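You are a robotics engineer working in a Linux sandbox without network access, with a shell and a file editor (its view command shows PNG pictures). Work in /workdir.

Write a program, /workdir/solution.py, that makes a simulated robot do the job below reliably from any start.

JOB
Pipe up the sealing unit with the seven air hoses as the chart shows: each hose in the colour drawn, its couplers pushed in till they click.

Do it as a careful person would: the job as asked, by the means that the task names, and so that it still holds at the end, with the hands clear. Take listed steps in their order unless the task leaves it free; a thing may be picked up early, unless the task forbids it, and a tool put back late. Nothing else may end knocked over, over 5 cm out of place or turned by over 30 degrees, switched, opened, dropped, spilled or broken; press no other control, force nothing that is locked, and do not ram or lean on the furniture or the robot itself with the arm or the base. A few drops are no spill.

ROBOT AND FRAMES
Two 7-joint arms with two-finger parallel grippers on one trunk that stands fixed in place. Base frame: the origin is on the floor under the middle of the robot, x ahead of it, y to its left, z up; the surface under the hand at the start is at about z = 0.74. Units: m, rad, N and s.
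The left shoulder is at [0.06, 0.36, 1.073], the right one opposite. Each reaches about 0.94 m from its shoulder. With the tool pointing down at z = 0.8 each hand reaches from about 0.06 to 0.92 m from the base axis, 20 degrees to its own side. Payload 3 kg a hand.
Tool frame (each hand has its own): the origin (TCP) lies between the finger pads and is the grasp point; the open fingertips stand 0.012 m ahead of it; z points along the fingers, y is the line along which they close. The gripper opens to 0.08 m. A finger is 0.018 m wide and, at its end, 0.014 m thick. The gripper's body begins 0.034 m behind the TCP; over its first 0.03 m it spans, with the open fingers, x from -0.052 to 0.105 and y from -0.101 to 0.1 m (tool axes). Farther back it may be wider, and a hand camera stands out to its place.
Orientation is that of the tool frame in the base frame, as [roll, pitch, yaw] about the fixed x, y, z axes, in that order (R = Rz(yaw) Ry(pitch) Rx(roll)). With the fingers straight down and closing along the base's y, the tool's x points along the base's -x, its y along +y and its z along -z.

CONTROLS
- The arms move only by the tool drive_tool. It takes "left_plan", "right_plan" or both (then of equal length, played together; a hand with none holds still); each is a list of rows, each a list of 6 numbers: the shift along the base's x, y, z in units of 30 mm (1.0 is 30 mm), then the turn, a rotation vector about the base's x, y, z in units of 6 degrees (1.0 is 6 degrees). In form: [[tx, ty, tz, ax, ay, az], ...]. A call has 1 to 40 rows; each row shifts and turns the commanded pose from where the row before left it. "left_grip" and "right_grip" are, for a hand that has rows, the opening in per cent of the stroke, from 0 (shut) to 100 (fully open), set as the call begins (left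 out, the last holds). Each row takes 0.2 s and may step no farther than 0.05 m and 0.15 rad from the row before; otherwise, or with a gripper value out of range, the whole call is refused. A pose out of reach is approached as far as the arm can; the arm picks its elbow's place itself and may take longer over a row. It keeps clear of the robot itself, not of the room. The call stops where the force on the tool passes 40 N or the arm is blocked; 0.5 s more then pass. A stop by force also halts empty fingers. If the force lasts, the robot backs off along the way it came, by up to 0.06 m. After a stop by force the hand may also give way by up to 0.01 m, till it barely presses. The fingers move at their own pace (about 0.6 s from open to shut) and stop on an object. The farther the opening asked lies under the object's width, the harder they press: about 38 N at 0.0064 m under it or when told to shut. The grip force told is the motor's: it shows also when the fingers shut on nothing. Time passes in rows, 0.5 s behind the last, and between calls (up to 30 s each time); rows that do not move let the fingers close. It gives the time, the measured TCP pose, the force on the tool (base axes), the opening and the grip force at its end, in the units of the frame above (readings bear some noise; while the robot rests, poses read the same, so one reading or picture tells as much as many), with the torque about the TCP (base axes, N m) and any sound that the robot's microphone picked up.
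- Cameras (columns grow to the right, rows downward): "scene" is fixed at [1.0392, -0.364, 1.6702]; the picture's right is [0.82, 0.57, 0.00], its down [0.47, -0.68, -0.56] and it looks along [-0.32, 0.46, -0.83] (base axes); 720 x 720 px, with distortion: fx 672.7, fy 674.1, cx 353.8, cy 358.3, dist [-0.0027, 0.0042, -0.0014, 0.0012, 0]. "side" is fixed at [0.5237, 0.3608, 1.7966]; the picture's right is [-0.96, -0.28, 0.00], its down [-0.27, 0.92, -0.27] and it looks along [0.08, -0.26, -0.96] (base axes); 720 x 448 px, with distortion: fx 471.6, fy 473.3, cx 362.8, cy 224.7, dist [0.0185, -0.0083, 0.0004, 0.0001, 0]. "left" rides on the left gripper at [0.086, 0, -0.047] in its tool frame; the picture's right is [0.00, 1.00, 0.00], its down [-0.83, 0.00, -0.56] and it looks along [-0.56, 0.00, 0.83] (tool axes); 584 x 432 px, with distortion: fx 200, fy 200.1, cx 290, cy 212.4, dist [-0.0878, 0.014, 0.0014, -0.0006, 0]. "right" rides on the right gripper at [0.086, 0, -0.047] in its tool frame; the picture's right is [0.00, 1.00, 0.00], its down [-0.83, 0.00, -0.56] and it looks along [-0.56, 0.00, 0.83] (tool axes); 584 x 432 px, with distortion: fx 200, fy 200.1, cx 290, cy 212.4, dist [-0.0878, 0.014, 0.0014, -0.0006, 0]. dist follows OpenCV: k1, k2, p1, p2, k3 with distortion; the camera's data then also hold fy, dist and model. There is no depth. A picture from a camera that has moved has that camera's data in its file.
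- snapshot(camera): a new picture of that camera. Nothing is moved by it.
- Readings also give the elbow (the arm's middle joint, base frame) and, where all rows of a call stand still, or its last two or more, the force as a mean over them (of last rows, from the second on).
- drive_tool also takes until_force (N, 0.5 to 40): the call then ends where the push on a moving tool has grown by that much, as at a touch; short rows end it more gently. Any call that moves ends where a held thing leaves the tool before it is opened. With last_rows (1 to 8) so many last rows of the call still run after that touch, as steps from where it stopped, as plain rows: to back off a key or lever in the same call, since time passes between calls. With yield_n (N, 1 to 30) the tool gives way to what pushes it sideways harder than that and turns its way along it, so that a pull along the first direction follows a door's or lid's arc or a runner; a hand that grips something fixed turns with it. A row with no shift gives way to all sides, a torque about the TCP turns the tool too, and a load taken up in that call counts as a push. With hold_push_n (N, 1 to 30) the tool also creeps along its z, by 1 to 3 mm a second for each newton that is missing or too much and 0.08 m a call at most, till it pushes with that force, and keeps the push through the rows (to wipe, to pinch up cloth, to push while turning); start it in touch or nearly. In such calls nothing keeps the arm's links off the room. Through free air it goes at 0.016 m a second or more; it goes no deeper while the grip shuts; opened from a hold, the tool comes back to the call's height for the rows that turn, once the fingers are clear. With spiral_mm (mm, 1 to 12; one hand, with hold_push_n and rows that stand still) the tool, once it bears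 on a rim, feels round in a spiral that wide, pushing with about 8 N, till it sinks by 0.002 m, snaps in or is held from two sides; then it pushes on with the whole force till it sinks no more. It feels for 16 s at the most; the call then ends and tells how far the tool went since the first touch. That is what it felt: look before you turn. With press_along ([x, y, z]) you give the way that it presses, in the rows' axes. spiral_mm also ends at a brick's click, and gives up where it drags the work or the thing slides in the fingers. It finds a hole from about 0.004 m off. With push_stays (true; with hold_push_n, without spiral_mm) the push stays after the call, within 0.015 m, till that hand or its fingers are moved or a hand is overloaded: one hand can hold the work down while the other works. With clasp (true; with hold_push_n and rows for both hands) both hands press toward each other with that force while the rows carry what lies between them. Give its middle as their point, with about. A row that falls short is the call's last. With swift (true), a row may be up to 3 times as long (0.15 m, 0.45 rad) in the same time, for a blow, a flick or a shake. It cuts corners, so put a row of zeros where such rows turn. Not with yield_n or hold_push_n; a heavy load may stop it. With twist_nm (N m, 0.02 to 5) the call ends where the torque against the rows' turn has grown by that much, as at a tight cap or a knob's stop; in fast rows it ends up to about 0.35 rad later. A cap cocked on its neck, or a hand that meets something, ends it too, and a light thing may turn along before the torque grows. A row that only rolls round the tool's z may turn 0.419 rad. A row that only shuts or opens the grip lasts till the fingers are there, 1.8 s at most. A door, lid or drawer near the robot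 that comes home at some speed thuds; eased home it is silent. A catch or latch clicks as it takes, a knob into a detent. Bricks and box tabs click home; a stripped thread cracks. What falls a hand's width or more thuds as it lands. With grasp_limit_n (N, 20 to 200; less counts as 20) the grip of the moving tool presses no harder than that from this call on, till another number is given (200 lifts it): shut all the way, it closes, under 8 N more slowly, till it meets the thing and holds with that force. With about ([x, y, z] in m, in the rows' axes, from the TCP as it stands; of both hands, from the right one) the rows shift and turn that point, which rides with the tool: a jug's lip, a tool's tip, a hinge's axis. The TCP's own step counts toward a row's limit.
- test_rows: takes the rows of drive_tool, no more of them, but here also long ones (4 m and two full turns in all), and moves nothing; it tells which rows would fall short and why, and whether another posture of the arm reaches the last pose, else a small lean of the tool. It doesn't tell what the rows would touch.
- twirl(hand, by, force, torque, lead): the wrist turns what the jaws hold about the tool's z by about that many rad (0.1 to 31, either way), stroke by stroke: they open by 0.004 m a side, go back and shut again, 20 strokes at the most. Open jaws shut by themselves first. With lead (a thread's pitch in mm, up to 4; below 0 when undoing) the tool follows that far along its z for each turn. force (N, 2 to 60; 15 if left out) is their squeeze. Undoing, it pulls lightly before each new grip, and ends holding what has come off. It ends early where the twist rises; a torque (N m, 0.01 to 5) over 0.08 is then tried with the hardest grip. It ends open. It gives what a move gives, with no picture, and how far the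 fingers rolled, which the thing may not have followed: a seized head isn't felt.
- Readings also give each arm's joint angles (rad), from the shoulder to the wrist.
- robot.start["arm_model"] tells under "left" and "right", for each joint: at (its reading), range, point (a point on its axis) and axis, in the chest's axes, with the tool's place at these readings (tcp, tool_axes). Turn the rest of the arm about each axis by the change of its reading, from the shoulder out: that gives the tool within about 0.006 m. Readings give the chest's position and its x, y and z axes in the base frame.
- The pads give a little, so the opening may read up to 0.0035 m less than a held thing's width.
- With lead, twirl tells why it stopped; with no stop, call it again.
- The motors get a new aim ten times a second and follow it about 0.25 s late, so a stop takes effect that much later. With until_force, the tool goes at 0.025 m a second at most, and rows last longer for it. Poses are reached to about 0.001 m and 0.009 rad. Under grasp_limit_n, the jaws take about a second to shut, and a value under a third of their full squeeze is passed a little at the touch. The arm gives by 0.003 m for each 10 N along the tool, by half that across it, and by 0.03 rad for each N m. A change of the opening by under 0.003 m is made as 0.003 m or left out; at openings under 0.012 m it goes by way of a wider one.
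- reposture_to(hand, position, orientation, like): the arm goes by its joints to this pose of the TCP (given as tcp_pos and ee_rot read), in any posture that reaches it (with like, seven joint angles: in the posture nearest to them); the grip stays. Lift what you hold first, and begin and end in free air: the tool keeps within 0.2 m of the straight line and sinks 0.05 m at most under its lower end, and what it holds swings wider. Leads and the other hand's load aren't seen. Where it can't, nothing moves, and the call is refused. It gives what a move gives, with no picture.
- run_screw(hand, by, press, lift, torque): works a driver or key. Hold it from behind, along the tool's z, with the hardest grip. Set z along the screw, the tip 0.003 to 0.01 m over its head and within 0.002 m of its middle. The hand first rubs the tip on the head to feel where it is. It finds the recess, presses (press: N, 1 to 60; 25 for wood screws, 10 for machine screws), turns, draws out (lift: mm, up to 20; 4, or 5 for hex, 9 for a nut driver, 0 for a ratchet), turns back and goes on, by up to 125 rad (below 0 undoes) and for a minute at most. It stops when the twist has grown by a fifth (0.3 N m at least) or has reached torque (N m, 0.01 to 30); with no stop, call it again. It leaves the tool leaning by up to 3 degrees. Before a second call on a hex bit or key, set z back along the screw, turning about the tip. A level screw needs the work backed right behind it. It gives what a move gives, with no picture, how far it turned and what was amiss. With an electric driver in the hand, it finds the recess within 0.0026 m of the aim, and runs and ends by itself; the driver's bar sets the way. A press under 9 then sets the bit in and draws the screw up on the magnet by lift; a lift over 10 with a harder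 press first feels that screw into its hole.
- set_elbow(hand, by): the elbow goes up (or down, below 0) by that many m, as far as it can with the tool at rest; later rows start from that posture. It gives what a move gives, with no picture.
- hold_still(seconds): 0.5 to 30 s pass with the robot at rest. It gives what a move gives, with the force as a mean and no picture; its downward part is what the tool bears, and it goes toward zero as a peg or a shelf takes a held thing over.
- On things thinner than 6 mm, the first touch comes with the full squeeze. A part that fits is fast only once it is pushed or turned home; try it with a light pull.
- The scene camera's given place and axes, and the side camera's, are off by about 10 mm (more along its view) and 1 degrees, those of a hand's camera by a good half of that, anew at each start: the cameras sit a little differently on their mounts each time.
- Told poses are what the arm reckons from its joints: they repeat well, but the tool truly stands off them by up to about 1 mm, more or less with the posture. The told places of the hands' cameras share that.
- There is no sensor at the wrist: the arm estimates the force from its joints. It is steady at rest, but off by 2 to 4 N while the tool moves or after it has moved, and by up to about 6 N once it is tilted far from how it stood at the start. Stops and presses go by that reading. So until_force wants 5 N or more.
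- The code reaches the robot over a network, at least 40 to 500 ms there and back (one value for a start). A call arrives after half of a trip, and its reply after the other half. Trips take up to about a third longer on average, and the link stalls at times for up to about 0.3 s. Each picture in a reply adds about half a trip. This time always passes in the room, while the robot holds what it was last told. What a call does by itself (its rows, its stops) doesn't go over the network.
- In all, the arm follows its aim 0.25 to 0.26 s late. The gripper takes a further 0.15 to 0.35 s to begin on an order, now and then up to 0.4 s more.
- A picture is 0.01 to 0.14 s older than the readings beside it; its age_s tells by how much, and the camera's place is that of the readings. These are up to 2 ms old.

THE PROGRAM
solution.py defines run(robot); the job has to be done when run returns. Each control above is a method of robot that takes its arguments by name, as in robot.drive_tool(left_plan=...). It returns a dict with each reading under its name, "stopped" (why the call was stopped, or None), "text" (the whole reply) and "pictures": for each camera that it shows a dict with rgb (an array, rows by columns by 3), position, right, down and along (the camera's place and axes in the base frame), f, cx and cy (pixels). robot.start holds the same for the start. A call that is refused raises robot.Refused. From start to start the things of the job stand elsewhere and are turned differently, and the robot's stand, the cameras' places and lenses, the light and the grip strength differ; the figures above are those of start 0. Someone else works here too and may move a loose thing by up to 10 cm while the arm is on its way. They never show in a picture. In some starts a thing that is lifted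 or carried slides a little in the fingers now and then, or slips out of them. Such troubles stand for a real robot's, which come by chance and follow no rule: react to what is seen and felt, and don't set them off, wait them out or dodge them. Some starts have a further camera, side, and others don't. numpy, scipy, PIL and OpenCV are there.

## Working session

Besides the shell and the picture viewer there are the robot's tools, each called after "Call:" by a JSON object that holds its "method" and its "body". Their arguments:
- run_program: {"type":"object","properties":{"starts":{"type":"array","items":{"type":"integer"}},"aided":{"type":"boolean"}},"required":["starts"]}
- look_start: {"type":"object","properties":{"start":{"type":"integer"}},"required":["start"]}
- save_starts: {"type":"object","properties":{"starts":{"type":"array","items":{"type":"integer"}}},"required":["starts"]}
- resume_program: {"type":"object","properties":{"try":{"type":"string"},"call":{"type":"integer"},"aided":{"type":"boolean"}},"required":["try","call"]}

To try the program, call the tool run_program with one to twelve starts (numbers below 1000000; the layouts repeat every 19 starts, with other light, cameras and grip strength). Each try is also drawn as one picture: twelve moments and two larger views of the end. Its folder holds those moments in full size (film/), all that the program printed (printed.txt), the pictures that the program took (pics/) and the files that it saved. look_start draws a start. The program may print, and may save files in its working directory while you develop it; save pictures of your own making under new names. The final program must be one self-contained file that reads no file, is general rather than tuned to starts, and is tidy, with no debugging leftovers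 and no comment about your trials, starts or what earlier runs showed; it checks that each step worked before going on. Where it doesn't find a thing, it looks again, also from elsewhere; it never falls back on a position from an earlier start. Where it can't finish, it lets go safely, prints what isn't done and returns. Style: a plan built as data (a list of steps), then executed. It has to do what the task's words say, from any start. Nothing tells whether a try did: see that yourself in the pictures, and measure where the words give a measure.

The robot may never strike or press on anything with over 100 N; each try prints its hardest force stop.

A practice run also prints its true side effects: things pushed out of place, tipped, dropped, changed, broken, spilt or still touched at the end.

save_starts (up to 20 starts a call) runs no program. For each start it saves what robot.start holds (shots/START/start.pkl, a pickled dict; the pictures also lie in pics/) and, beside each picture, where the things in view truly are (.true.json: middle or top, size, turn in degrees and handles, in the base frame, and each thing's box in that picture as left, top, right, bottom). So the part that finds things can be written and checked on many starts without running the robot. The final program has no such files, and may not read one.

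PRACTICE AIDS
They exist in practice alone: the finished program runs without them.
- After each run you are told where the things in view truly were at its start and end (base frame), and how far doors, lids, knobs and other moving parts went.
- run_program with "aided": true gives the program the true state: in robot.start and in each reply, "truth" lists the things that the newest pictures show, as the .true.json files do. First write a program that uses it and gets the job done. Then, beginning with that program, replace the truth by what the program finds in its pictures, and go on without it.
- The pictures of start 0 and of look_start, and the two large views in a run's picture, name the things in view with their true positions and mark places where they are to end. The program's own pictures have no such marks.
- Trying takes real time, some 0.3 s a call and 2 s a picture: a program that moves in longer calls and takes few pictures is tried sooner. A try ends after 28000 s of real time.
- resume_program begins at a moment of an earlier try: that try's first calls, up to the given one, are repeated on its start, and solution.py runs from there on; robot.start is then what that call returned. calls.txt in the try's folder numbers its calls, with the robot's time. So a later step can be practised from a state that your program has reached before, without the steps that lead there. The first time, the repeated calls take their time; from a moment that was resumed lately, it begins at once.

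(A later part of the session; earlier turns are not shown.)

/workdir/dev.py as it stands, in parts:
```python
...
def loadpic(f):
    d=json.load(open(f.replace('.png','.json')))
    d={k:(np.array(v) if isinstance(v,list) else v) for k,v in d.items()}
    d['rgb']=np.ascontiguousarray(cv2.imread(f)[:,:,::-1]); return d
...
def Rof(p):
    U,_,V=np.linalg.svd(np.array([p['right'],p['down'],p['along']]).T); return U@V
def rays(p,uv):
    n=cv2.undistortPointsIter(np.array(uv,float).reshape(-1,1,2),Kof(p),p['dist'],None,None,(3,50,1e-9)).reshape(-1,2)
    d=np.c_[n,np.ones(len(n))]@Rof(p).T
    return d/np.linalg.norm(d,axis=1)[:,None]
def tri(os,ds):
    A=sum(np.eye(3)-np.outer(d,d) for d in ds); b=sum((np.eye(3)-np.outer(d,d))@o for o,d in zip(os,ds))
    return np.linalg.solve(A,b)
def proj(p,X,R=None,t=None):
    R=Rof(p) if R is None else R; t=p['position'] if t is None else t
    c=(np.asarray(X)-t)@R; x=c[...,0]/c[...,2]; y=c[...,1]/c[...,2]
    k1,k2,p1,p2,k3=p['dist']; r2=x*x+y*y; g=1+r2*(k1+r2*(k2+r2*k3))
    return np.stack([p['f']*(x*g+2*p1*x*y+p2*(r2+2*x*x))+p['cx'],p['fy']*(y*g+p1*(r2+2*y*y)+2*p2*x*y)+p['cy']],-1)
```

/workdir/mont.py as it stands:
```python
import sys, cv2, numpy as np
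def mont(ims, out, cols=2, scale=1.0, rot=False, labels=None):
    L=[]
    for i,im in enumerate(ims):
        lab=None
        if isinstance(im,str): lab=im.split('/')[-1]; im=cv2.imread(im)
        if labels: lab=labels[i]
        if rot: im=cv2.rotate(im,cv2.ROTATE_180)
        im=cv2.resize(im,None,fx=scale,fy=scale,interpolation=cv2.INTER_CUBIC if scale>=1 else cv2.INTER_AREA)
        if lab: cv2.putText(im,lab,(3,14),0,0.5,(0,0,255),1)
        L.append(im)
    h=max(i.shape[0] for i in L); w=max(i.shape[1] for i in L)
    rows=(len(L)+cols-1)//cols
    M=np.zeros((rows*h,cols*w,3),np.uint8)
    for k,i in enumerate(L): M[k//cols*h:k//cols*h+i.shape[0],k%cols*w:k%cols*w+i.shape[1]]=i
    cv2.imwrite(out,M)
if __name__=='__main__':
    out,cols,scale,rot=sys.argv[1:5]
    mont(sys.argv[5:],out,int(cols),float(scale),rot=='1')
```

```bash
cd /workdir; cat > t4.py <<'EOF'
from dev import *
from scipy.spatial.transform import Rotation as Rot
np.set_printoptions(precision=4,suppress=True,linewidth=200)
P='runs/002_start0/pics/'
C={'left':[ 0.006,-0.0039,0.0033,-0.0143,-0.0002,-0.003],'right':[0.0016,-0.0014,0.0027,0.0034,-0.0045,0.0039]}
def cal(f):
    p=loadpic(P+f+'.png'); c=np.array(C[f.split('_')[1]]); R=Rof(p)
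    p['position']=p['position']+R@c[:3]; R=R@Rot.from_rotvec(c[3:]).as_matrix(); p['right'],p['down'],p['along']=R.T; return p
def plane(p,o,ex,ey,hx,hy,res,tick=0.01):
    a,b=np.meshgrid(np.arange(-hx,hx,res),np.arange(-hy,hy,res))
    uv=proj(p,np.array(o)+a[...,None]*np.array(ex)+b[...,None]*np.array(ey)).astype(np.float32)
    im=cv2.remap(p['rgb'],uv[...,0],uv[...,1],cv2.INTER_CUBIC)[:,:,::-1].copy()
    im=cv2.convertScaleAbs(im,alpha=1.4)
    for i in range(-30,31):
        for j in range(-30,31):
            cv2.circle(im,(int(round((i*tick+hx)/res)),int(round((j*tick+hy)/res))),3 if i==j==0 else 1,(0,0,255),-1)
    return im
if __name__=='__main__':
    o=[]
    d=np.array([-0.005,-0.045,0]);d/=np.linalg.norm(d)
    o.append(plane(cal('004_left'),[0.681,0.156,0.747],d,np.cross(d,[0,0,1]),0.04,0.02,0.0001,0.005))
    d=np.array([-0.014,-0.043,0]);d/=np.linalg.norm(d)
    o.append(plane(cal('004_left'),[0.619,0.248,0.747],d,np.cross(d,[0,0,1]),0.04,0.02,0.0001,0.005))
    o.append(plane(cal('011_right'),[0.6995,0.0791,0.8005],[1,0,0],[0,0,-1],0.16,0.1,0.0004))
    o.append(plane(cal('004_left'),[0.795,0.2525,0.82],[0,-1,0],[0,0,-1],0.04,0.025,0.0001,0.005))
    o.append(plane(cal('002_left'),[0.76,0.2525,0.828],[0,-1,0],[-1,0,0],0.12,0.075,0.0003))
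    o.append(plane(cal('002_left'),[0.76,0.2525,0.748],[0,-1,0],[-1,0,0],0.12,0.075,0.0003))
    mont(o,'v/a.png',2)
    ps=[cal(f) for f in ['002_left','004_left','017_left']]
    print(tri([p['position'] for p in ps],[rays(p,u)[0] for p,u in zip(ps,[[314.7, 306.4],[327.8, 382.2],[558.8, 174.1]])]))
    p=cal('007_left'); R=Rot.from_euler('xyz',[-3.141, 0.175, 3.138]).as_matrix(); t=np.array([0.6995, 0.0791, 0.8005])
    oc=(p['position']-t)@R; print('cam in tool',oc)
    for uv in [(228,286.5),(240,286.5),(260.5,286.5),(293.5,286.5),(314,286.5),(326,286.5),(235,319),(317,319),(294,337.5)]:
        d=rays(p,uv)[0]@R; print(uv,oc+d*(0.009-oc[0])/d[0])
EOF
python3 t4.py
```

```text
[0.8026 0.2528 0.8244]
cam in tool [ 0.0876  0.0067 -0.0428]
(228, 286.5) [ 0.009  -0.0213  0.0105]
(240, 286.5) [ 0.009  -0.0159  0.0106]
(260.5, 286.5) [ 0.009  -0.0066  0.0108]
(293.5, 286.5) [0.009  0.0083 0.011 ]
(314, 286.5) [0.009  0.0176 0.011 ]
(326, 286.5) [0.009 0.023 0.011]
(235, 319) [ 0.009  -0.0149 -0.0043]
(317, 319) [ 0.009   0.0175 -0.004 ]
(294, 337.5) [ 0.009   0.0083 -0.011 ]
```

View /workdir/v/a.png

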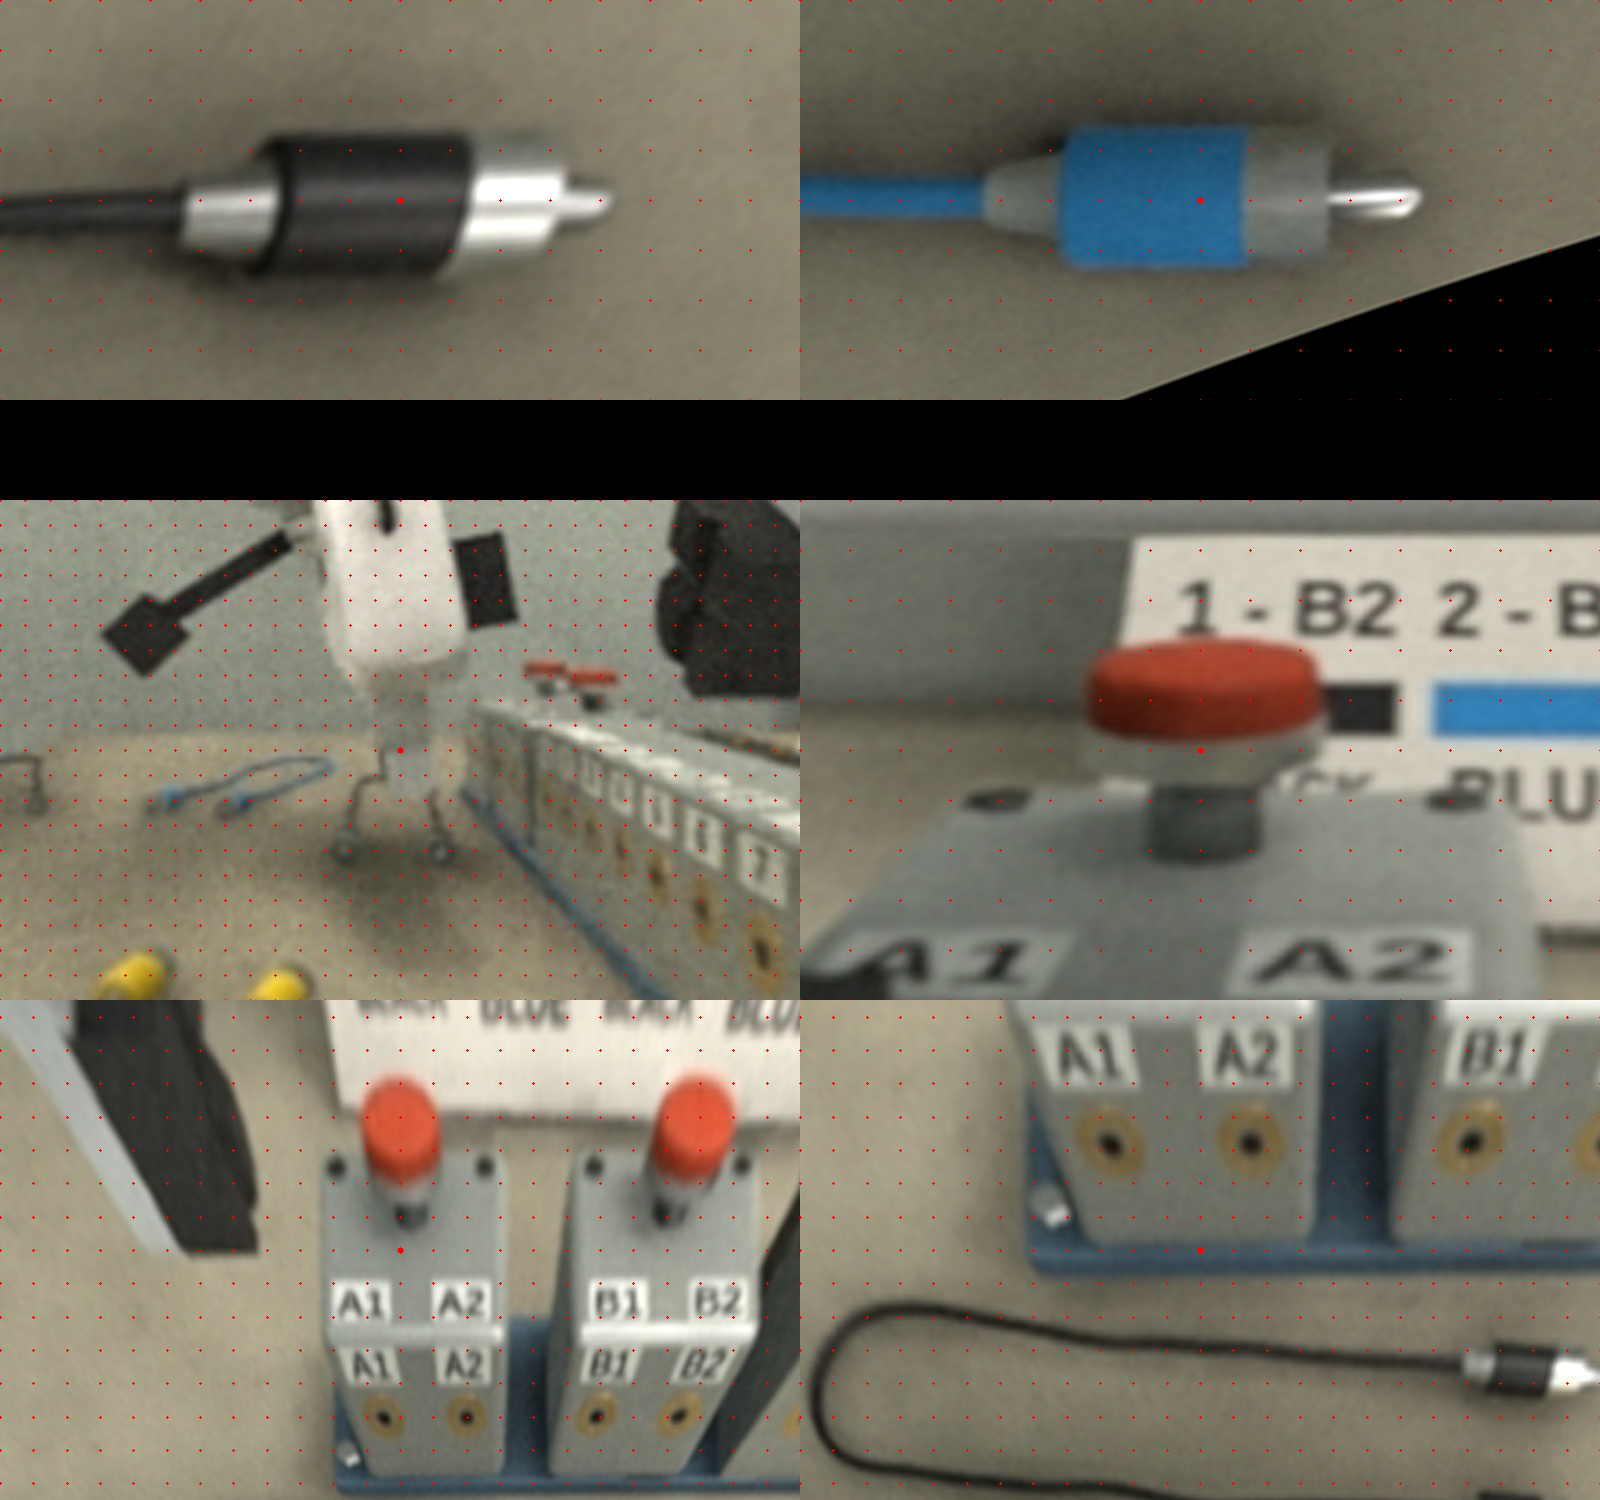

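```bash
cd /workdir; cat > exp_head.py <<'EOF'
import numpy as np, pickle, time, os
from scipy.spatial.transform import Rotation as Rot
np.set_printoptions(precision=4,suppress=True,linewidth=200)
def pose(r,h): return np.array(r[h+'_tcp_pos']), Rot.from_euler('xyz',r[h+'_ee_rot'])
DOWN=Rot.from_matrix(np.diag([-1.,1,-1]))
def ori(yaw,tilt): return Rot.from_euler('z',yaw,degrees=True)*Rot.from_euler('y',-tilt,degrees=True)*DOWN
def run(robot):
    st={'r':robot.start}
    log=[]
    def rep(tag,h,r):
        st['r']=r
        extra=[l for l in r['text'].split('\n') if not l.startswith(('t:','left_','right_','chest','left joints','right joints'))]
        print(tag,h,'t',r['t'],r['stopped'],r[h+'_tcp_pos'],r[h+'_ee_rot'],'F',r[h+'_ft_force'],'w',r[h+'_gripper_width'],r[h+'_grip_force'],extra)
        return r
    def move(h,p,R,step=0.04,hold=0,grip=None,**kw):
        p0,R0=pose(st['r'],h)
        d=np.array(p)-p0; w=(R*R0.inv()).as_rotvec()
        n=int(max(1,np.ceil(np.linalg.norm(d)/step),np.ceil(np.linalg.norm(w)/0.14)))
        row=list(d/n/0.03)+list(np.degrees(w)/n/6)
        if grip is not None: kw[h+'_grip']=grip
        return rep('move '+str(np.array(p)),h,robot.drive_tool(**{h+'_plan':[row]*n+[[0]*6]*hold},**kw))
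    def rel(h,d,n=1,grip=None,**kw):
        if grip is not None: kw[h+'_grip']=grip
        return rep('rel '+str(d)+str(kw),h,robot.drive_tool(**{h+'_plan':[list(np.array(d)/n/0.03)+[0,0,0]]*n},**kw))
    def snap(c,*names):
        r=robot.snapshot(camera=c); log.append((c,r,st['r']))
        print('snap',c)
        for x in r.get('truth',[]):
            if x['name'] in names: print('    ',x['name'],x['centre'],x.get('yaw'),x.get('tilt'),x.get('foot_top_z'),x.get('corners'))
        return r
EOF
cp exp_head.py solution.py; cat >> solution.py <<'EOF'
    print(os.getcwd(), os.path.exists('/workdir/dev.py'), os.cpu_count())
    h='left'
    d=np.array([-0.11,-0.994,0]); yaw=np.degrees(np.arctan2(d[1],d[0])); c=np.array([0.681,0.156,0.747])-0.004*d
    g=c+[0,0,0.0072]-0.001*d
    move(h,g+[0,0,0.12],ori(yaw,10),grip=35)
    move(h,g+[0,0,0.02],ori(yaw,10))
    move(h,g,ori(yaw,10),step=0.005,until_force=6)
    snap(h,'black coupler')
    rel(h,[0,0,0],grip=0)
    snap(h,'black coupler')
    rel(h,[0,0,0.05],3)
    snap(h,'black coupler'); snap('side')
    move(h,[0.70,0.09,0.80],ori(0,10))
    snap(h,'black coupler'); snap('scene')
    move(h,[0.728,0.09,0.7872],ori(0,10),step=0.01)
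    move(h,[0.728,0.09,0.7872],ori(0,10),step=0.01)
    snap(h,'black coupler')
    move('right',[0.70,-0.13,0.83],ori(80,15)); snap('right')
    for i in range(10):
        rel(h,[0.002,0,0])
        if st['r']['left_ft_force'][0]<-30: break
    snap(h,'black coupler'); snap('right')
    for i in range(4):
        rel(h,[-0.001,0,0])
    rel(h,[0,0,0],grip=25)
    rel(h,[0,0,0.08],4)
    snap(h,'black coupler'); snap('right'); snap('scene')
EOF
```

```text
(no output)
```

Call:
{"method": "run_program", "body": {"starts": [0], "aided": true}}

```text
start 0: the program ran to its end; ended at 37 s after 38 calls; force stops 2, the hardest at 40 N; side effects: none; picture: runs/003_start0/film.png
truly, at the start (base frame, m): black air hose middle [0.445, 0.377, 0.743]; black coupler middle [0.458, 0.251, 0.747], turned -164.0 degrees; black coupler middle [0.501, 0.264, 0.747], turned -164.0 degrees; blue air hose middle [0.616, -0.251, 0.743]; blue coupler middle [0.553, -0.141, 0.747], turned -169.0 degrees; blue coupler middle [0.595, -0.126, 0.747], turned 124.0 degrees; black air hose middle [0.716, 0.278, 0.743]; black coupler middle [0.681, 0.156, 0.747], turned 0.0 degrees; black coupler middle [0.726, 0.151, 0.747], turned 153.0 degrees; blue air hose middle [0.637, 0.373, 0.743]; blue coupler middle [0.576, 0.262, 0.747], turned 137.0 degrees; blue coupler middle [0.619, 0.248, 0.747], turned 136.0 degrees; yellow air hose middle [0.55, -0.108, 0.743]; yellow coupler middle [0.61, -0.014, 0.747], turned 147.0 degrees; yellow coupler middle [0.652, -0.029, 0.747], turned 130.0 degrees; black air hose middle [0.724, -0.274, 0.743]
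truly, at the end (base frame, m): black air hose middle [0.445, 0.377, 0.743]; black coupler middle [0.458, 0.251, 0.747], turned -164.0 degrees; black coupler middle [0.501, 0.264, 0.747], turned -164.0 degrees; blue air hose middle [0.616, -0.251, 0.743]; blue coupler middle [0.553, -0.141, 0.747], turned -169.0 degrees; blue coupler middle [0.595, -0.126, 0.747], turned 124.0 degrees; black air hose middle [0.716, 0.278, 0.743]; black coupler middle [0.681, 0.156, 0.747], turned 0.0 degrees; black coupler middle [0.726, 0.151, 0.747], turned 153.0 degrees; blue air hose middle [0.637, 0.373, 0.743]; blue coupler middle [0.576, 0.262, 0.747], turned 137.0 degrees; blue coupler middle [0.619, 0.248, 0.747], turned 136.0 degrees; yellow air hose middle [0.55, -0.108, 0.743]; yellow coupler middle [0.61, -0.014, 0.747], turned 147.0 degrees; yellow coupler middle [0.652, -0.029, 0.747], turned 130.0 degrees; black air hose middle [0.724, -0.274, 0.743]
he hardest at 40 N']
rel [0.002, 0, 0]{} left t 24.1 None [0.7388, 0.0899, 0.7868] [-3.14, 0.178, 3.138] F [0.7, 1.9, -1.1] w 0.0 29.6 ['stops so far: 2, the hardest at 40 N']
rel [0.002, 0, 0]{} left t 25.0 None [0.7404, 0.0903, 0.7871] [-3.142, 0.178, 3.138] F [0.4, 2.4, -0.9] w 0.0 29.4 ['stops so far: 2, the hardest at 40 N']
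rel [0.002, 0, 0]{} left t 25.9 None [0.7424, 0.0904, 0.787] [-3.142, 0.178, 3.138] F [0.7, 1.7, -0.7] w 0.0 28.9 ['stops so far: 2, the hardest at 40 N']
rel [0.002, 0, 0]{} left t 26.8 None [0.7446, 0.0901, 0.7872] [-3.142, 0.178, 3.138] F [0.5, 2.3, -0.2] w 0.0 29.8 ['stops so far: 2, the hardest at 40 N']
rel [0.002, 0, 0]{} left t 27.7 None [0.7466, 0.0904, 0.7872] [-3.142, 0.178, 3.138] F [0.0, 1.9, 0.0] w 0.0 29.1 ['stops so far: 2, the hardest at 40 N']
rel [0.002, 0, 0]{} left t 28.7 None [0.748, 0.0901, 0.7872] [-3.142, 0.178, 3.138] F [0.4, 1.1, 0.2] w 0.0 29.3 ['stops so far: 2, the hardest at 40 N']
snap left
     black coupler [0.458, 0.251, 0.747] -164.0 90 [0.739, 0.755] None
     black coupler [0.681, 0.156, 0.747] 0.0 90 [0.74, 0.754] None
     black coupler [0.726, 0.151, 0.747] 153.0 90 [0.74, 0.754] None
     black coupler [0.687, -0.15, 0.747] 14.0 90 [0.74, 0.754] None
snap right
rel [-0.001, 0, 0]{} left t 30.3 None [0.748, 0.09, 0.7873] [-3.14, 0.178, 3.138] F [0.4, 1.2, 0.4] w 0.0 29.9 ['stops so far: 2, the hardest at 40 N']
rel [-0.001, 0, 0]{} left t 31.2 None [0.7466, 0.0901, 0.787] [-3.14, 0.178, 3.138] F [1.1, 0.4, -0.4] w 0.0 29.7 ['stops so far: 2, the hardest at 40 N']
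rel [-0.001, 0, 0]{} left t 32.1 None [0.7457, 0.0896, 0.7871] [-3.14, 0.178, 3.138] F [0.9, 1.1, -0.8] w 0.0 29.5 ['stops so far: 2, the hardest at 40 N']
rel [-0.001, 0, 0]{} left t 33.1 None [0.7441, 0.0897, 0.7872] [-3.14, 0.178, 3.138] F [0.1, 1.6, -1.0] w 0.0 30.0 ['stops so far: 2, the hardest at 40 N']
rel [0, 0, 0]{'left_grip': 25} left t 34.4 None [0.7444, 0.0899, 0.7872] [-3.141, 0.169, 3.138] F [-1.2, 1.6, -2.3] w 0.0199 0.1 ['stops so far: 2, the hardest at 40 N']
rel [0, 0, 0.08]{} left t 35.9 None [0.7446, 0.0903, 0.8667] [3.14, 0.169, 3.136] F [-0.3, 1.2, -1.5] w 0.0199 0.1 ['stops so far: 2, the hardest at 40 N']
snap left
     black coupler [0.458, 0.251, 0.747] -164.0 90 [0.739, 0.755] None
     black coupler [0.681, 0.156, 0.747] 0.0 90 [0.74, 0.754] None
     black coupler [0.726, 0.151, 0.747] 153.0 90 [0.74, 0.754] None
     black coupler [0.687, -0.15, 0.747] 14.0 90 [0.74, 0.754] None
snap right
snap scene
```

```bash
cd /workdir; head -40 runs/003_start0/printed.txt | cut -c1-500; ls runs/003_start0/pics | grep png | tr '\n' ' '
```

```text
/workdir/runs/003_start0 True 2
move [0.6816 0.161  0.8742] left t 3.3 None [0.6803, 0.1616, 0.8745] [-3.138, 0.177, 1.459] F [-0.8, 1.0, -0.8] w 0.0277 0.1 []
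move [0.6816 0.161  0.7742] left t 4.8 stopped in row 3 (left hand): the force on the tool passed its limit at 40 N (the readings are from after the stop); the commanded pose is now the measured one [0.6819, 0.1607, 0.7775] [3.136, 0.171, 1.466] F [-14.6, 5.0, 17.3] w 0.0277 0.0 ['stops so far: 1, the hardest at 40 N', 'stopped in row 3 (left hand): the force on the tool passed its limit at 40 N (the readings are from after the stop); the commanded pose is now the measured one']
move [0.6816 0.161  0.7542] left t 5.6 stopped in row 1 (left hand): the force on the tool passed its limit at 40 N (the readings are from after the stop); the commanded pose is now the measured one [0.6815, 0.1602, 0.7771] [3.131, 0.171, 1.466] F [-0.3, 2.6, -2.2] w 0.0277 0.0 ['stops so far: 2, the hardest at 40 N', 'stopped in row 1 (left hand): the force on the tool passed its limit at 40 N (the readings are from after the stop); the commanded pose is now the measured one']
snap left
     black coupler [0.458, 0.251, 0.747] -164.0 90 [0.739, 0.755] None
     black coupler [0.501, 0.264, 0.747] -164.0 90 [0.739, 0.755] None
     black coupler [0.681, 0.156, 0.747] 0.0 90 [0.74, 0.754] None
     black coupler [0.726, 0.151, 0.747] 153.0 90 [0.74, 0.754] None
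rel [0, 0, 0]{'left_grip': 0} left t 7.4 None [0.6815, 0.1603, 0.7774] [3.131, 0.171, 1.466] F [-0.3, 2.6, -2.2] w 0.0 29.4 ['stops so far: 2, the hardest at 40 N']
snap left
     black coupler [0.458, 0.251, 0.747] -164.0 90 [0.739, 0.755] None
     black coupler [0.501, 0.264, 0.747] -164.0 90 [0.739, 0.755] None
     black coupler [0.681, 0.156, 0.747] 0.0 90 [0.74, 0.754] None
     black coupler [0.726, 0.151, 0.747] 153.0 90 [0.74, 0.754] None
rel [0, 0, 0.05]{} left t 9.1 None [0.6816, 0.1604, 0.8277] [3.131, 0.171, 1.466] F [0.8, 2.5, -1.1] w 0.0 29.8 ['stops so far: 2, the hardest at 40 N']
snap left
     black coupler [0.458, 0.251, 0.747] -164.0 90 [0.739, 0.755] None
     black coupler [0.501, 0.264, 0.747] -164.0 90 [0.739, 0.755] None
     black coupler [0.681, 0.156, 0.747] 0.0 90 [0.74, 0.754] None
     black coupler [0.726, 0.151, 0.747] 153.0 90 [0.74, 0.754] None
snap side
move [0.7  0.09 0.8 ] left t 12.8 None [0.6999, 0.0898, 0.7999] [-3.135, 0.173, -3.138] F [-0.9, 0.7, -2.2] w 0.0 28.9 ['stops so far: 2, the hardest at 40 N']
snap left
     black coupler [0.458, 0.251, 0.747] -164.0 90 [0.739, 0.755] None
     black coupler [0.501, 0.264, 0.747] -164.0 90 [0.739, 0.755] None
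     black coupler [0.681, 0.156, 0.747] 0.0 90 [0.74, 0.754] None
     black coupler [0.726, 0.151, 0.747] 153.0 90 [0.74, 0.754] None
snap scene
move [0.728  0.09   0.7872] left t 15.0 None [0.7271, 0.0898, 0.7872] [-3.142, 0.178, 3.138] F [1.3, 1.0, 0.4] w 0.0 29.6 ['stops so far: 2, the hardest at 40 N']
move [0.728  0.09   0.7872] left t 15.9 None [0.7284, 0.0897, 0.7872] [-3.142, 0.178, 3.138] F [1.1, 1.5, -1.0] w 0.0 29.8 ['stops so far: 2, the hardest at 40 N']
snap left
     black coupler [0.681, 0.156, 0.747] 0.0 90 [0.74, 0.754] None
     black coupler [0.726, 0.151, 0.747] 153.0 90 [0.74, 0.754] None
     black coupler [0.687, -0.15, 0.747] 14.0 90 [0.74, 0.754] None
     black coupler [0.733, -0.152, 0.747] -178.0 90 [0.74, 0.754] None
move [ 0.7  -0.13  0.83] right t 19.1 None [0.6997, -0.1302, 0.8297] [-3.141, 0.262, -1.745] F [0.5, -0.1, 0.9] w 0.0801 0.2 ['stops so far: 2, the hardest at 40 N']
snap right
rel [0.002, 0, 0]{} left t 20.4 None [0.7307, 0.0899, 0.7871] [-3.142, 0.178, 3.138] F [0.8, 0.3, -0.8] w 0.0 29.7 ['stops so far: 2, the hardest at 40 N']
rel [0.002, 0, 0]{} left t 21.3 None [0.7324, 0.0899, 0.7873] [-3.142, 0.178, 3.138] F [1.3, 1.0, 0.0] w 0.0 29.6 ['stops so far: 2, the hardest at 40 N']
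000_left.png 000_right.png 000_scene.png 000_side.png 005_left.png 007_left.png 009_left.png 010_side.png 013_left.png 014_scene.png 017_left.png 020_right.png 032_left.png 033_right.png 042_left.png 043_right.png 044_scene.png 
```

```bash
cd /workdir; cp exp_head.py solution.py; cat >> solution.py <<'EOF'
    h='left'; N='blue coupler'
    d=np.array([-0.31,-0.95,0]); yaw=np.degrees(np.arctan2(d[1],d[0])); c=np.array([0.576,0.262,0.747])-0.004*d
    g=c+[0,0,0.0072]-0.001*d
    move(h,g+[0,0,0.12],ori(yaw,10),grip=35)
    move(h,g+[0,0,0.02],ori(yaw,10))
    move(h,g,ori(yaw,10),step=0.005,until_force=6)
    snap(h,N)
    rel(h,[0,0,0],grip=0)
    snap(h,N)
    rel(h,[0,0,0.05],3)
    snap(h,N)
    move(h,[0.70,0.06,0.80],ori(0,10))
    snap(h,N); snap('scene')
    move(h,[0.728,0.06,0.7872],ori(0,10),step=0.01)
    snap(h,N)
    move('right',[0.62,-0.13,0.85],ori(60,15)); snap('right')
    for i in range(12):
        rel(h,[0.002,0,0])
        if st['r']['left_ft_force'][0]<-27: break
    snap(h,N); snap('right')
    for i in range(5):
        rel(h,[-0.001,0,0])
    rel(h,[0,0,0],grip=25)
    rel(h,[0,0,0.08],4)
    snap(h,N); snap('right'); snap('scene')
EOF
```

```text
(no output)
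```

Call:
{"method": "run_program", "body": {"starts": [0], "aided": true}}

```text
start 0: the program ran to its end; ended at 40 s after 39 calls; force stops 0; side effects: none; picture: runs/004_start0/film.png
truly, at the start (base frame, m): black air hose middle [0.445, 0.377, 0.743]; black coupler middle [0.458, 0.251, 0.747], turned -164.0 degrees; black coupler middle [0.501, 0.264, 0.747], turned -164.0 degrees; blue air hose middle [0.616, -0.251, 0.743]; blue coupler middle [0.553, -0.141, 0.747], turned -169.0 degrees; blue coupler middle [0.595, -0.126, 0.747], turned 124.0 degrees; black air hose middle [0.716, 0.278, 0.743]; black coupler middle [0.681, 0.156, 0.747], turned 0.0 degrees; black coupler middle [0.726, 0.151, 0.747], turned 153.0 degrees; blue air hose middle [0.637, 0.373, 0.743]; blue coupler middle [0.576, 0.262, 0.747], turned 137.0 degrees; blue coupler middle [0.619, 0.248, 0.747], turned 136.0 degrees; yellow air hose middle [0.55, -0.108, 0.743]; yellow coupler middle [0.61, -0.014, 0.747], turned 147.0 degrees; yellow coupler middle [0.652, -0.029, 0.747], turned 130.0 degrees; black air hose middle [0.724, -0.274, 0.743]
truly, at the end (base frame, m): black air hose middle [0.44, 0.369, 0.743]; black coupler middle [0.458, 0.249, 0.747], turned -164.0 degrees; black coupler middle [0.474, 0.245, 0.747], turned 178.0 degrees; blue air hose middle [0.616, -0.251, 0.743]; blue coupler middle [0.553, -0.141, 0.747], turned -169.0 degrees; blue coupler middle [0.595, -0.126, 0.747], turned 124.0 degrees; black air hose middle [0.722, 0.276, 0.743]; black coupler middle [0.71, 0.152, 0.747], turned 134.0 degrees; black coupler middle [0.726, 0.151, 0.747], turned 152.0 degrees; blue air hose middle [0.606, 0.081, 0.751];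 blue coupler middle [0.748, 0.06, 0.782], turned 116.0 degrees; blue coupler middle [0.684, 0.194, 0.747], turned 130.0 degrees; yellow air hose middle [0.55, -0.108, 0.743]; yellow coupler middle [0.61, -0.014, 0.747], turned 147.0 degrees; yellow coupler middle [0.652, -0.029, 0.747], turned 130.0 degrees; black air hose middle [0.724, -0.274, 0.743]
 0.173, -3.14] F [-2.1, 2.7, 0.2] w 0.0129 38.0 []
rel [0.002, 0, 0]{} left t 23.6 None [0.7362, 0.0605, 0.7881] [-3.141, 0.171, -3.138] F [-5.2, 3.5, 1.8] w 0.0129 38.2 []
rel [0.002, 0, 0]{} left t 24.5 None [0.7375, 0.0605, 0.7879] [-3.141, 0.173, -3.14] F [-7.8, 3.5, 3.9] w 0.0129 37.6 []
rel [0.002, 0, 0]{} left t 25.4 None [0.7381, 0.0606, 0.788] [3.142, 0.169, -3.138] F [-11.8, 5.7, 3.9] w 0.0129 37.9 []
rel [0.002, 0, 0]{} left t 26.3 None [0.7392, 0.0605, 0.7881] [3.142, 0.169, -3.138] F [-16.4, 6.2, 6.4] w 0.0129 37.4 []
rel [0.002, 0, 0]{} left t 27.2 None [0.7431, 0.0604, 0.7881] [-3.141, 0.171, -3.138] F [-9.5, 4.9, 4.8] w 0.0129 37.6 ['heard: snap']
rel [0.002, 0, 0]{} left t 28.1 None [0.7432, 0.0604, 0.7881] [3.141, 0.167, -3.14] F [-16.5, 6.0, 6.7] w 0.0129 38.2 []
rel [0.002, 0, 0]{} left t 29.1 None [0.7432, 0.0604, 0.7882] [3.14, 0.164, -3.138] F [-21.1, 7.5, 8.1] w 0.0129 37.9 []
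rel [0.002, 0, 0]{} left t 30.0 None [0.7433, 0.0604, 0.7883] [3.14, 0.161, -3.138] F [-28.2, 8.6, 9.6] w 0.0129 38.2 []
snap left
     blue coupler [0.553, -0.141, 0.747] -169.0 90 [0.74, 0.754] None
     blue coupler [0.595, -0.126, 0.747] 124.0 90 [0.74, 0.754] None
     blue coupler [0.748, 0.06, 0.782] 109.0 91 [0.774, 0.789] None
     blue coupler [0.684, 0.194, 0.747] 130.0 90 [0.74, 0.754] None
snap right
rel [-0.001, 0, 0]{} left t 31.6 None [0.7433, 0.0604, 0.7882] [3.14, 0.161, -3.138] F [-25.9, 9.0, 9.0] w 0.0129 37.8 []
rel [-0.001, 0, 0]{} left t 32.5 None [0.7433, 0.0604, 0.7882] [3.14, 0.162, -3.14] F [-23.8, 7.3, 8.6] w 0.0129 37.8 []
rel [-0.001, 0, 0]{} left t 33.4 None [0.7433, 0.0604, 0.7882] [3.14, 0.162, -3.138] F [-20.9, 7.5, 7.7] w 0.0129 38.1 []
rel [-0.001, 0, 0]{} left t 34.3 None [0.7433, 0.0604, 0.7882] [-3.142, 0.166, -3.14] F [-16.0, 5.9, 6.4] w 0.0129 38.0 []
rel [-0.001, 0, 0]{} left t 35.2 None [0.7433, 0.0604, 0.7881] [-3.142, 0.166, -3.138] F [-14.0, 6.5, 6.3] w 0.0129 38.1 []
rel [0, 0, 0]{'left_grip': 25} left t 36.9 None [0.7431, 0.0605, 0.7881] [-3.142, 0.166, -3.138] F [0.4, 1.4, 0.0] w 0.0199 0.1 []
rel [0, 0, 0.08]{} left t 38.4 None [0.7469, 0.0609, 0.8673] [-3.14, 0.178, -3.138] F [0.8, 1.5, -1.6] w 0.0199 0.1 []
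snap left
     blue coupler [0.553, -0.141, 0.747] -169.0 90 [0.74, 0.754] None
     blue coupler [0.595, -0.126, 0.747] 124.0 90 [0.74, 0.754] None
     blue coupler [0.748, 0.06, 0.782] 116.0 91 [0.774, 0.789] None
     blue coupler [0.684, 0.194, 0.747] 130.0 90 [0.74, 0.754] None
snap right
snap scene
```

```bash
cd /workdir; head -48 runs/004_start0/printed.txt | grep -v "0.553\|0.595" | cut -c1-300; cd runs/004_start0/pics; ls | grep png | tr '\n' ' '; python3 /workdir/mont.py /workdir/v/a.png 3 1 1 $(ls *left.png *right.png| grep -v ^000); python3 /workdir/mont.py /workdir/v/b.png 2 1.2 0 $(ls *scene.png| grep -v ^000)
```

```text
move [0.5776 0.2668 0.8742] left t 3.5 None [0.5781, 0.2671, 0.8739] [-3.14, 0.175, 1.255] F [0.3, 0.5, 0.3] w 0.0277 0.1 []
move [0.5776 0.2668 0.7742] left t 4.8 None [0.5774, 0.2668, 0.7743] [-3.14, 0.175, 1.259] F [0.1, 1.5, -0.4] w 0.0277 0.0 []
move [0.5776 0.2668 0.7542] left t 6.5 None [0.5773, 0.2667, 0.7539] [3.138, 0.176, 1.253] F [0.7, 0.1, 0.1] w 0.0277 0.0 []
snap left
     blue coupler [0.576, 0.262, 0.747] 137.0 90 [0.74, 0.754] None
     blue coupler [0.619, 0.248, 0.747] 136.0 90 [0.74, 0.754] None
rel [0, 0, 0]{'left_grip': 0} left t 8.2 None [0.5774, 0.2665, 0.7538] [3.138, 0.176, 1.251] F [0.3, 0.2, 0.0] w 0.0129 37.9 []
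snap left
     blue coupler [0.576, 0.262, 0.747] -13.0 90 [0.74, 0.754] None
     blue coupler [0.619, 0.248, 0.747] 136.0 90 [0.74, 0.754] None
rel [0, 0, 0.05]{} left t 9.8 None [0.577, 0.2668, 0.8041] [3.14, 0.178, 1.251] F [0.3, 1.7, -0.4] w 0.0129 38.0 []
snap left
     blue coupler [0.576, 0.262, 0.798] -13.0 90 [0.79, 0.805] None
     blue coupler [0.62, 0.248, 0.747] -17.0 90 [0.739, 0.755] None
move [0.7  0.06 0.8 ] left t 13.8 None [0.7005, 0.0594, 0.7998] [3.138, 0.171, -3.14] F [-0.5, 2.0, 0.4] w 0.0129 38.3 []
snap left
     blue coupler [0.705, 0.059, 0.793] 81.0 90 [0.786, 0.801] None
     blue coupler [0.683, 0.194, 0.747] 127.0 90 [0.74, 0.754] None
snap scene
move [0.728  0.06   0.7872] left t 15.9 None [0.7277, 0.0601, 0.7874] [-3.14, 0.173, -3.14] F [0.8, 1.6, -1.8] w 0.0129 37.8 []
snap left
     blue coupler [0.732, 0.06, 0.781] 88.0 90 [0.773, 0.788] None
     blue coupler [0.683, 0.194, 0.747] 130.0 90 [0.74, 0.754] None
move [ 0.62 -0.13  0.85] right t 18.7 None [0.62, -0.1299, 0.8506] [3.14, 0.262, -2.096] F [0.3, -0.2, -0.3] w 0.0801 0.0 []
snap right
rel [0.002, 0, 0]{} left t 19.9 None [0.7299, 0.0609, 0.7869] [-3.14, 0.173, -3.14] F [0.3, 1.8, -2.2] w 0.0129 38.0 []
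rel [0.002, 0, 0]{} left t 20.9 None [0.7318, 0.0601, 0.7872] [-3.14, 0.173, -3.14] F [0.9, 1.6, -0.8] w 0.0129 38.1 []
rel [0.002, 0, 0]{} left t 21.8 None [0.734, 0.0607, 0.7879] [-3.14, 0.175, -3.14] F [-1.0, 1.7, 1.3] w 0.0129 38.2 []
rel [0.002, 0, 0]{} left t 22.7 None [0.7349, 0.0604, 0.788] [-3.14, 0.173, -3.14] F [-2.1, 2.7, 0.2] w 0.0129 38.0 []
rel [0.002, 0, 0]{} left t 23.6 None [0.7362, 0.0605, 0.7881] [-3.141, 0.171, -3.138] F [-5.2, 3.5, 1.8] w 0.0129 38.2 []
rel [0.002, 0, 0]{} left t 24.5 None [0.7375, 0.0605, 0.7879] [-3.141, 0.173, -3.14] F [-7.8, 3.5, 3.9] w 0.0129 37.6 []
rel [0.002, 0, 0]{} left t 25.4 None [0.7381, 0.0606, 0.788] [3.142, 0.169, -3.138] F [-11.8, 5.7, 3.9] w 0.0129 37.9 []
rel [0.002, 0, 0]{} left t 26.3 None [0.7392, 0.0605, 0.7881] [3.142, 0.169, -3.138] F [-16.4, 6.2, 6.4] w 0.0129 37.4 []
rel [0.002, 0, 0]{} left t 27.2 None [0.7431, 0.0604, 0.7881] [-3.141, 0.171, -3.138] F [-9.5, 4.9, 4.8] w 0.0129 37.6 ['heard: snap']
rel [0.002, 0, 0]{} left t 28.1 None [0.7432, 0.0604, 0.7881] [3.141, 0.167, -3.14] F [-16.5, 6.0, 6.7] w 0.0129 38.2 []
rel [0.002, 0, 0]{} left t 29.1 None [0.7432, 0.0604, 0.7882] [3.14, 0.164, -3.138] F [-21.1, 7.5, 8.1] w 0.0129 37.9 []
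rel [0.002, 0, 0]{} left t 30.0 None [0.7433, 0.0604, 0.7883] [3.14, 0.161, -3.138] F [-28.2, 8.6, 9.6] w 0.0129 38.2 []
snap left
000_left.png 000_right.png 000_scene.png 000_side.png 005_left.png 007_left.png 009_left.png 012_left.png 013_scene.png 015_left.png 017_right.png 032_left.png 033_right.png 043_left.png 044_right.png 045_scene.png 
```

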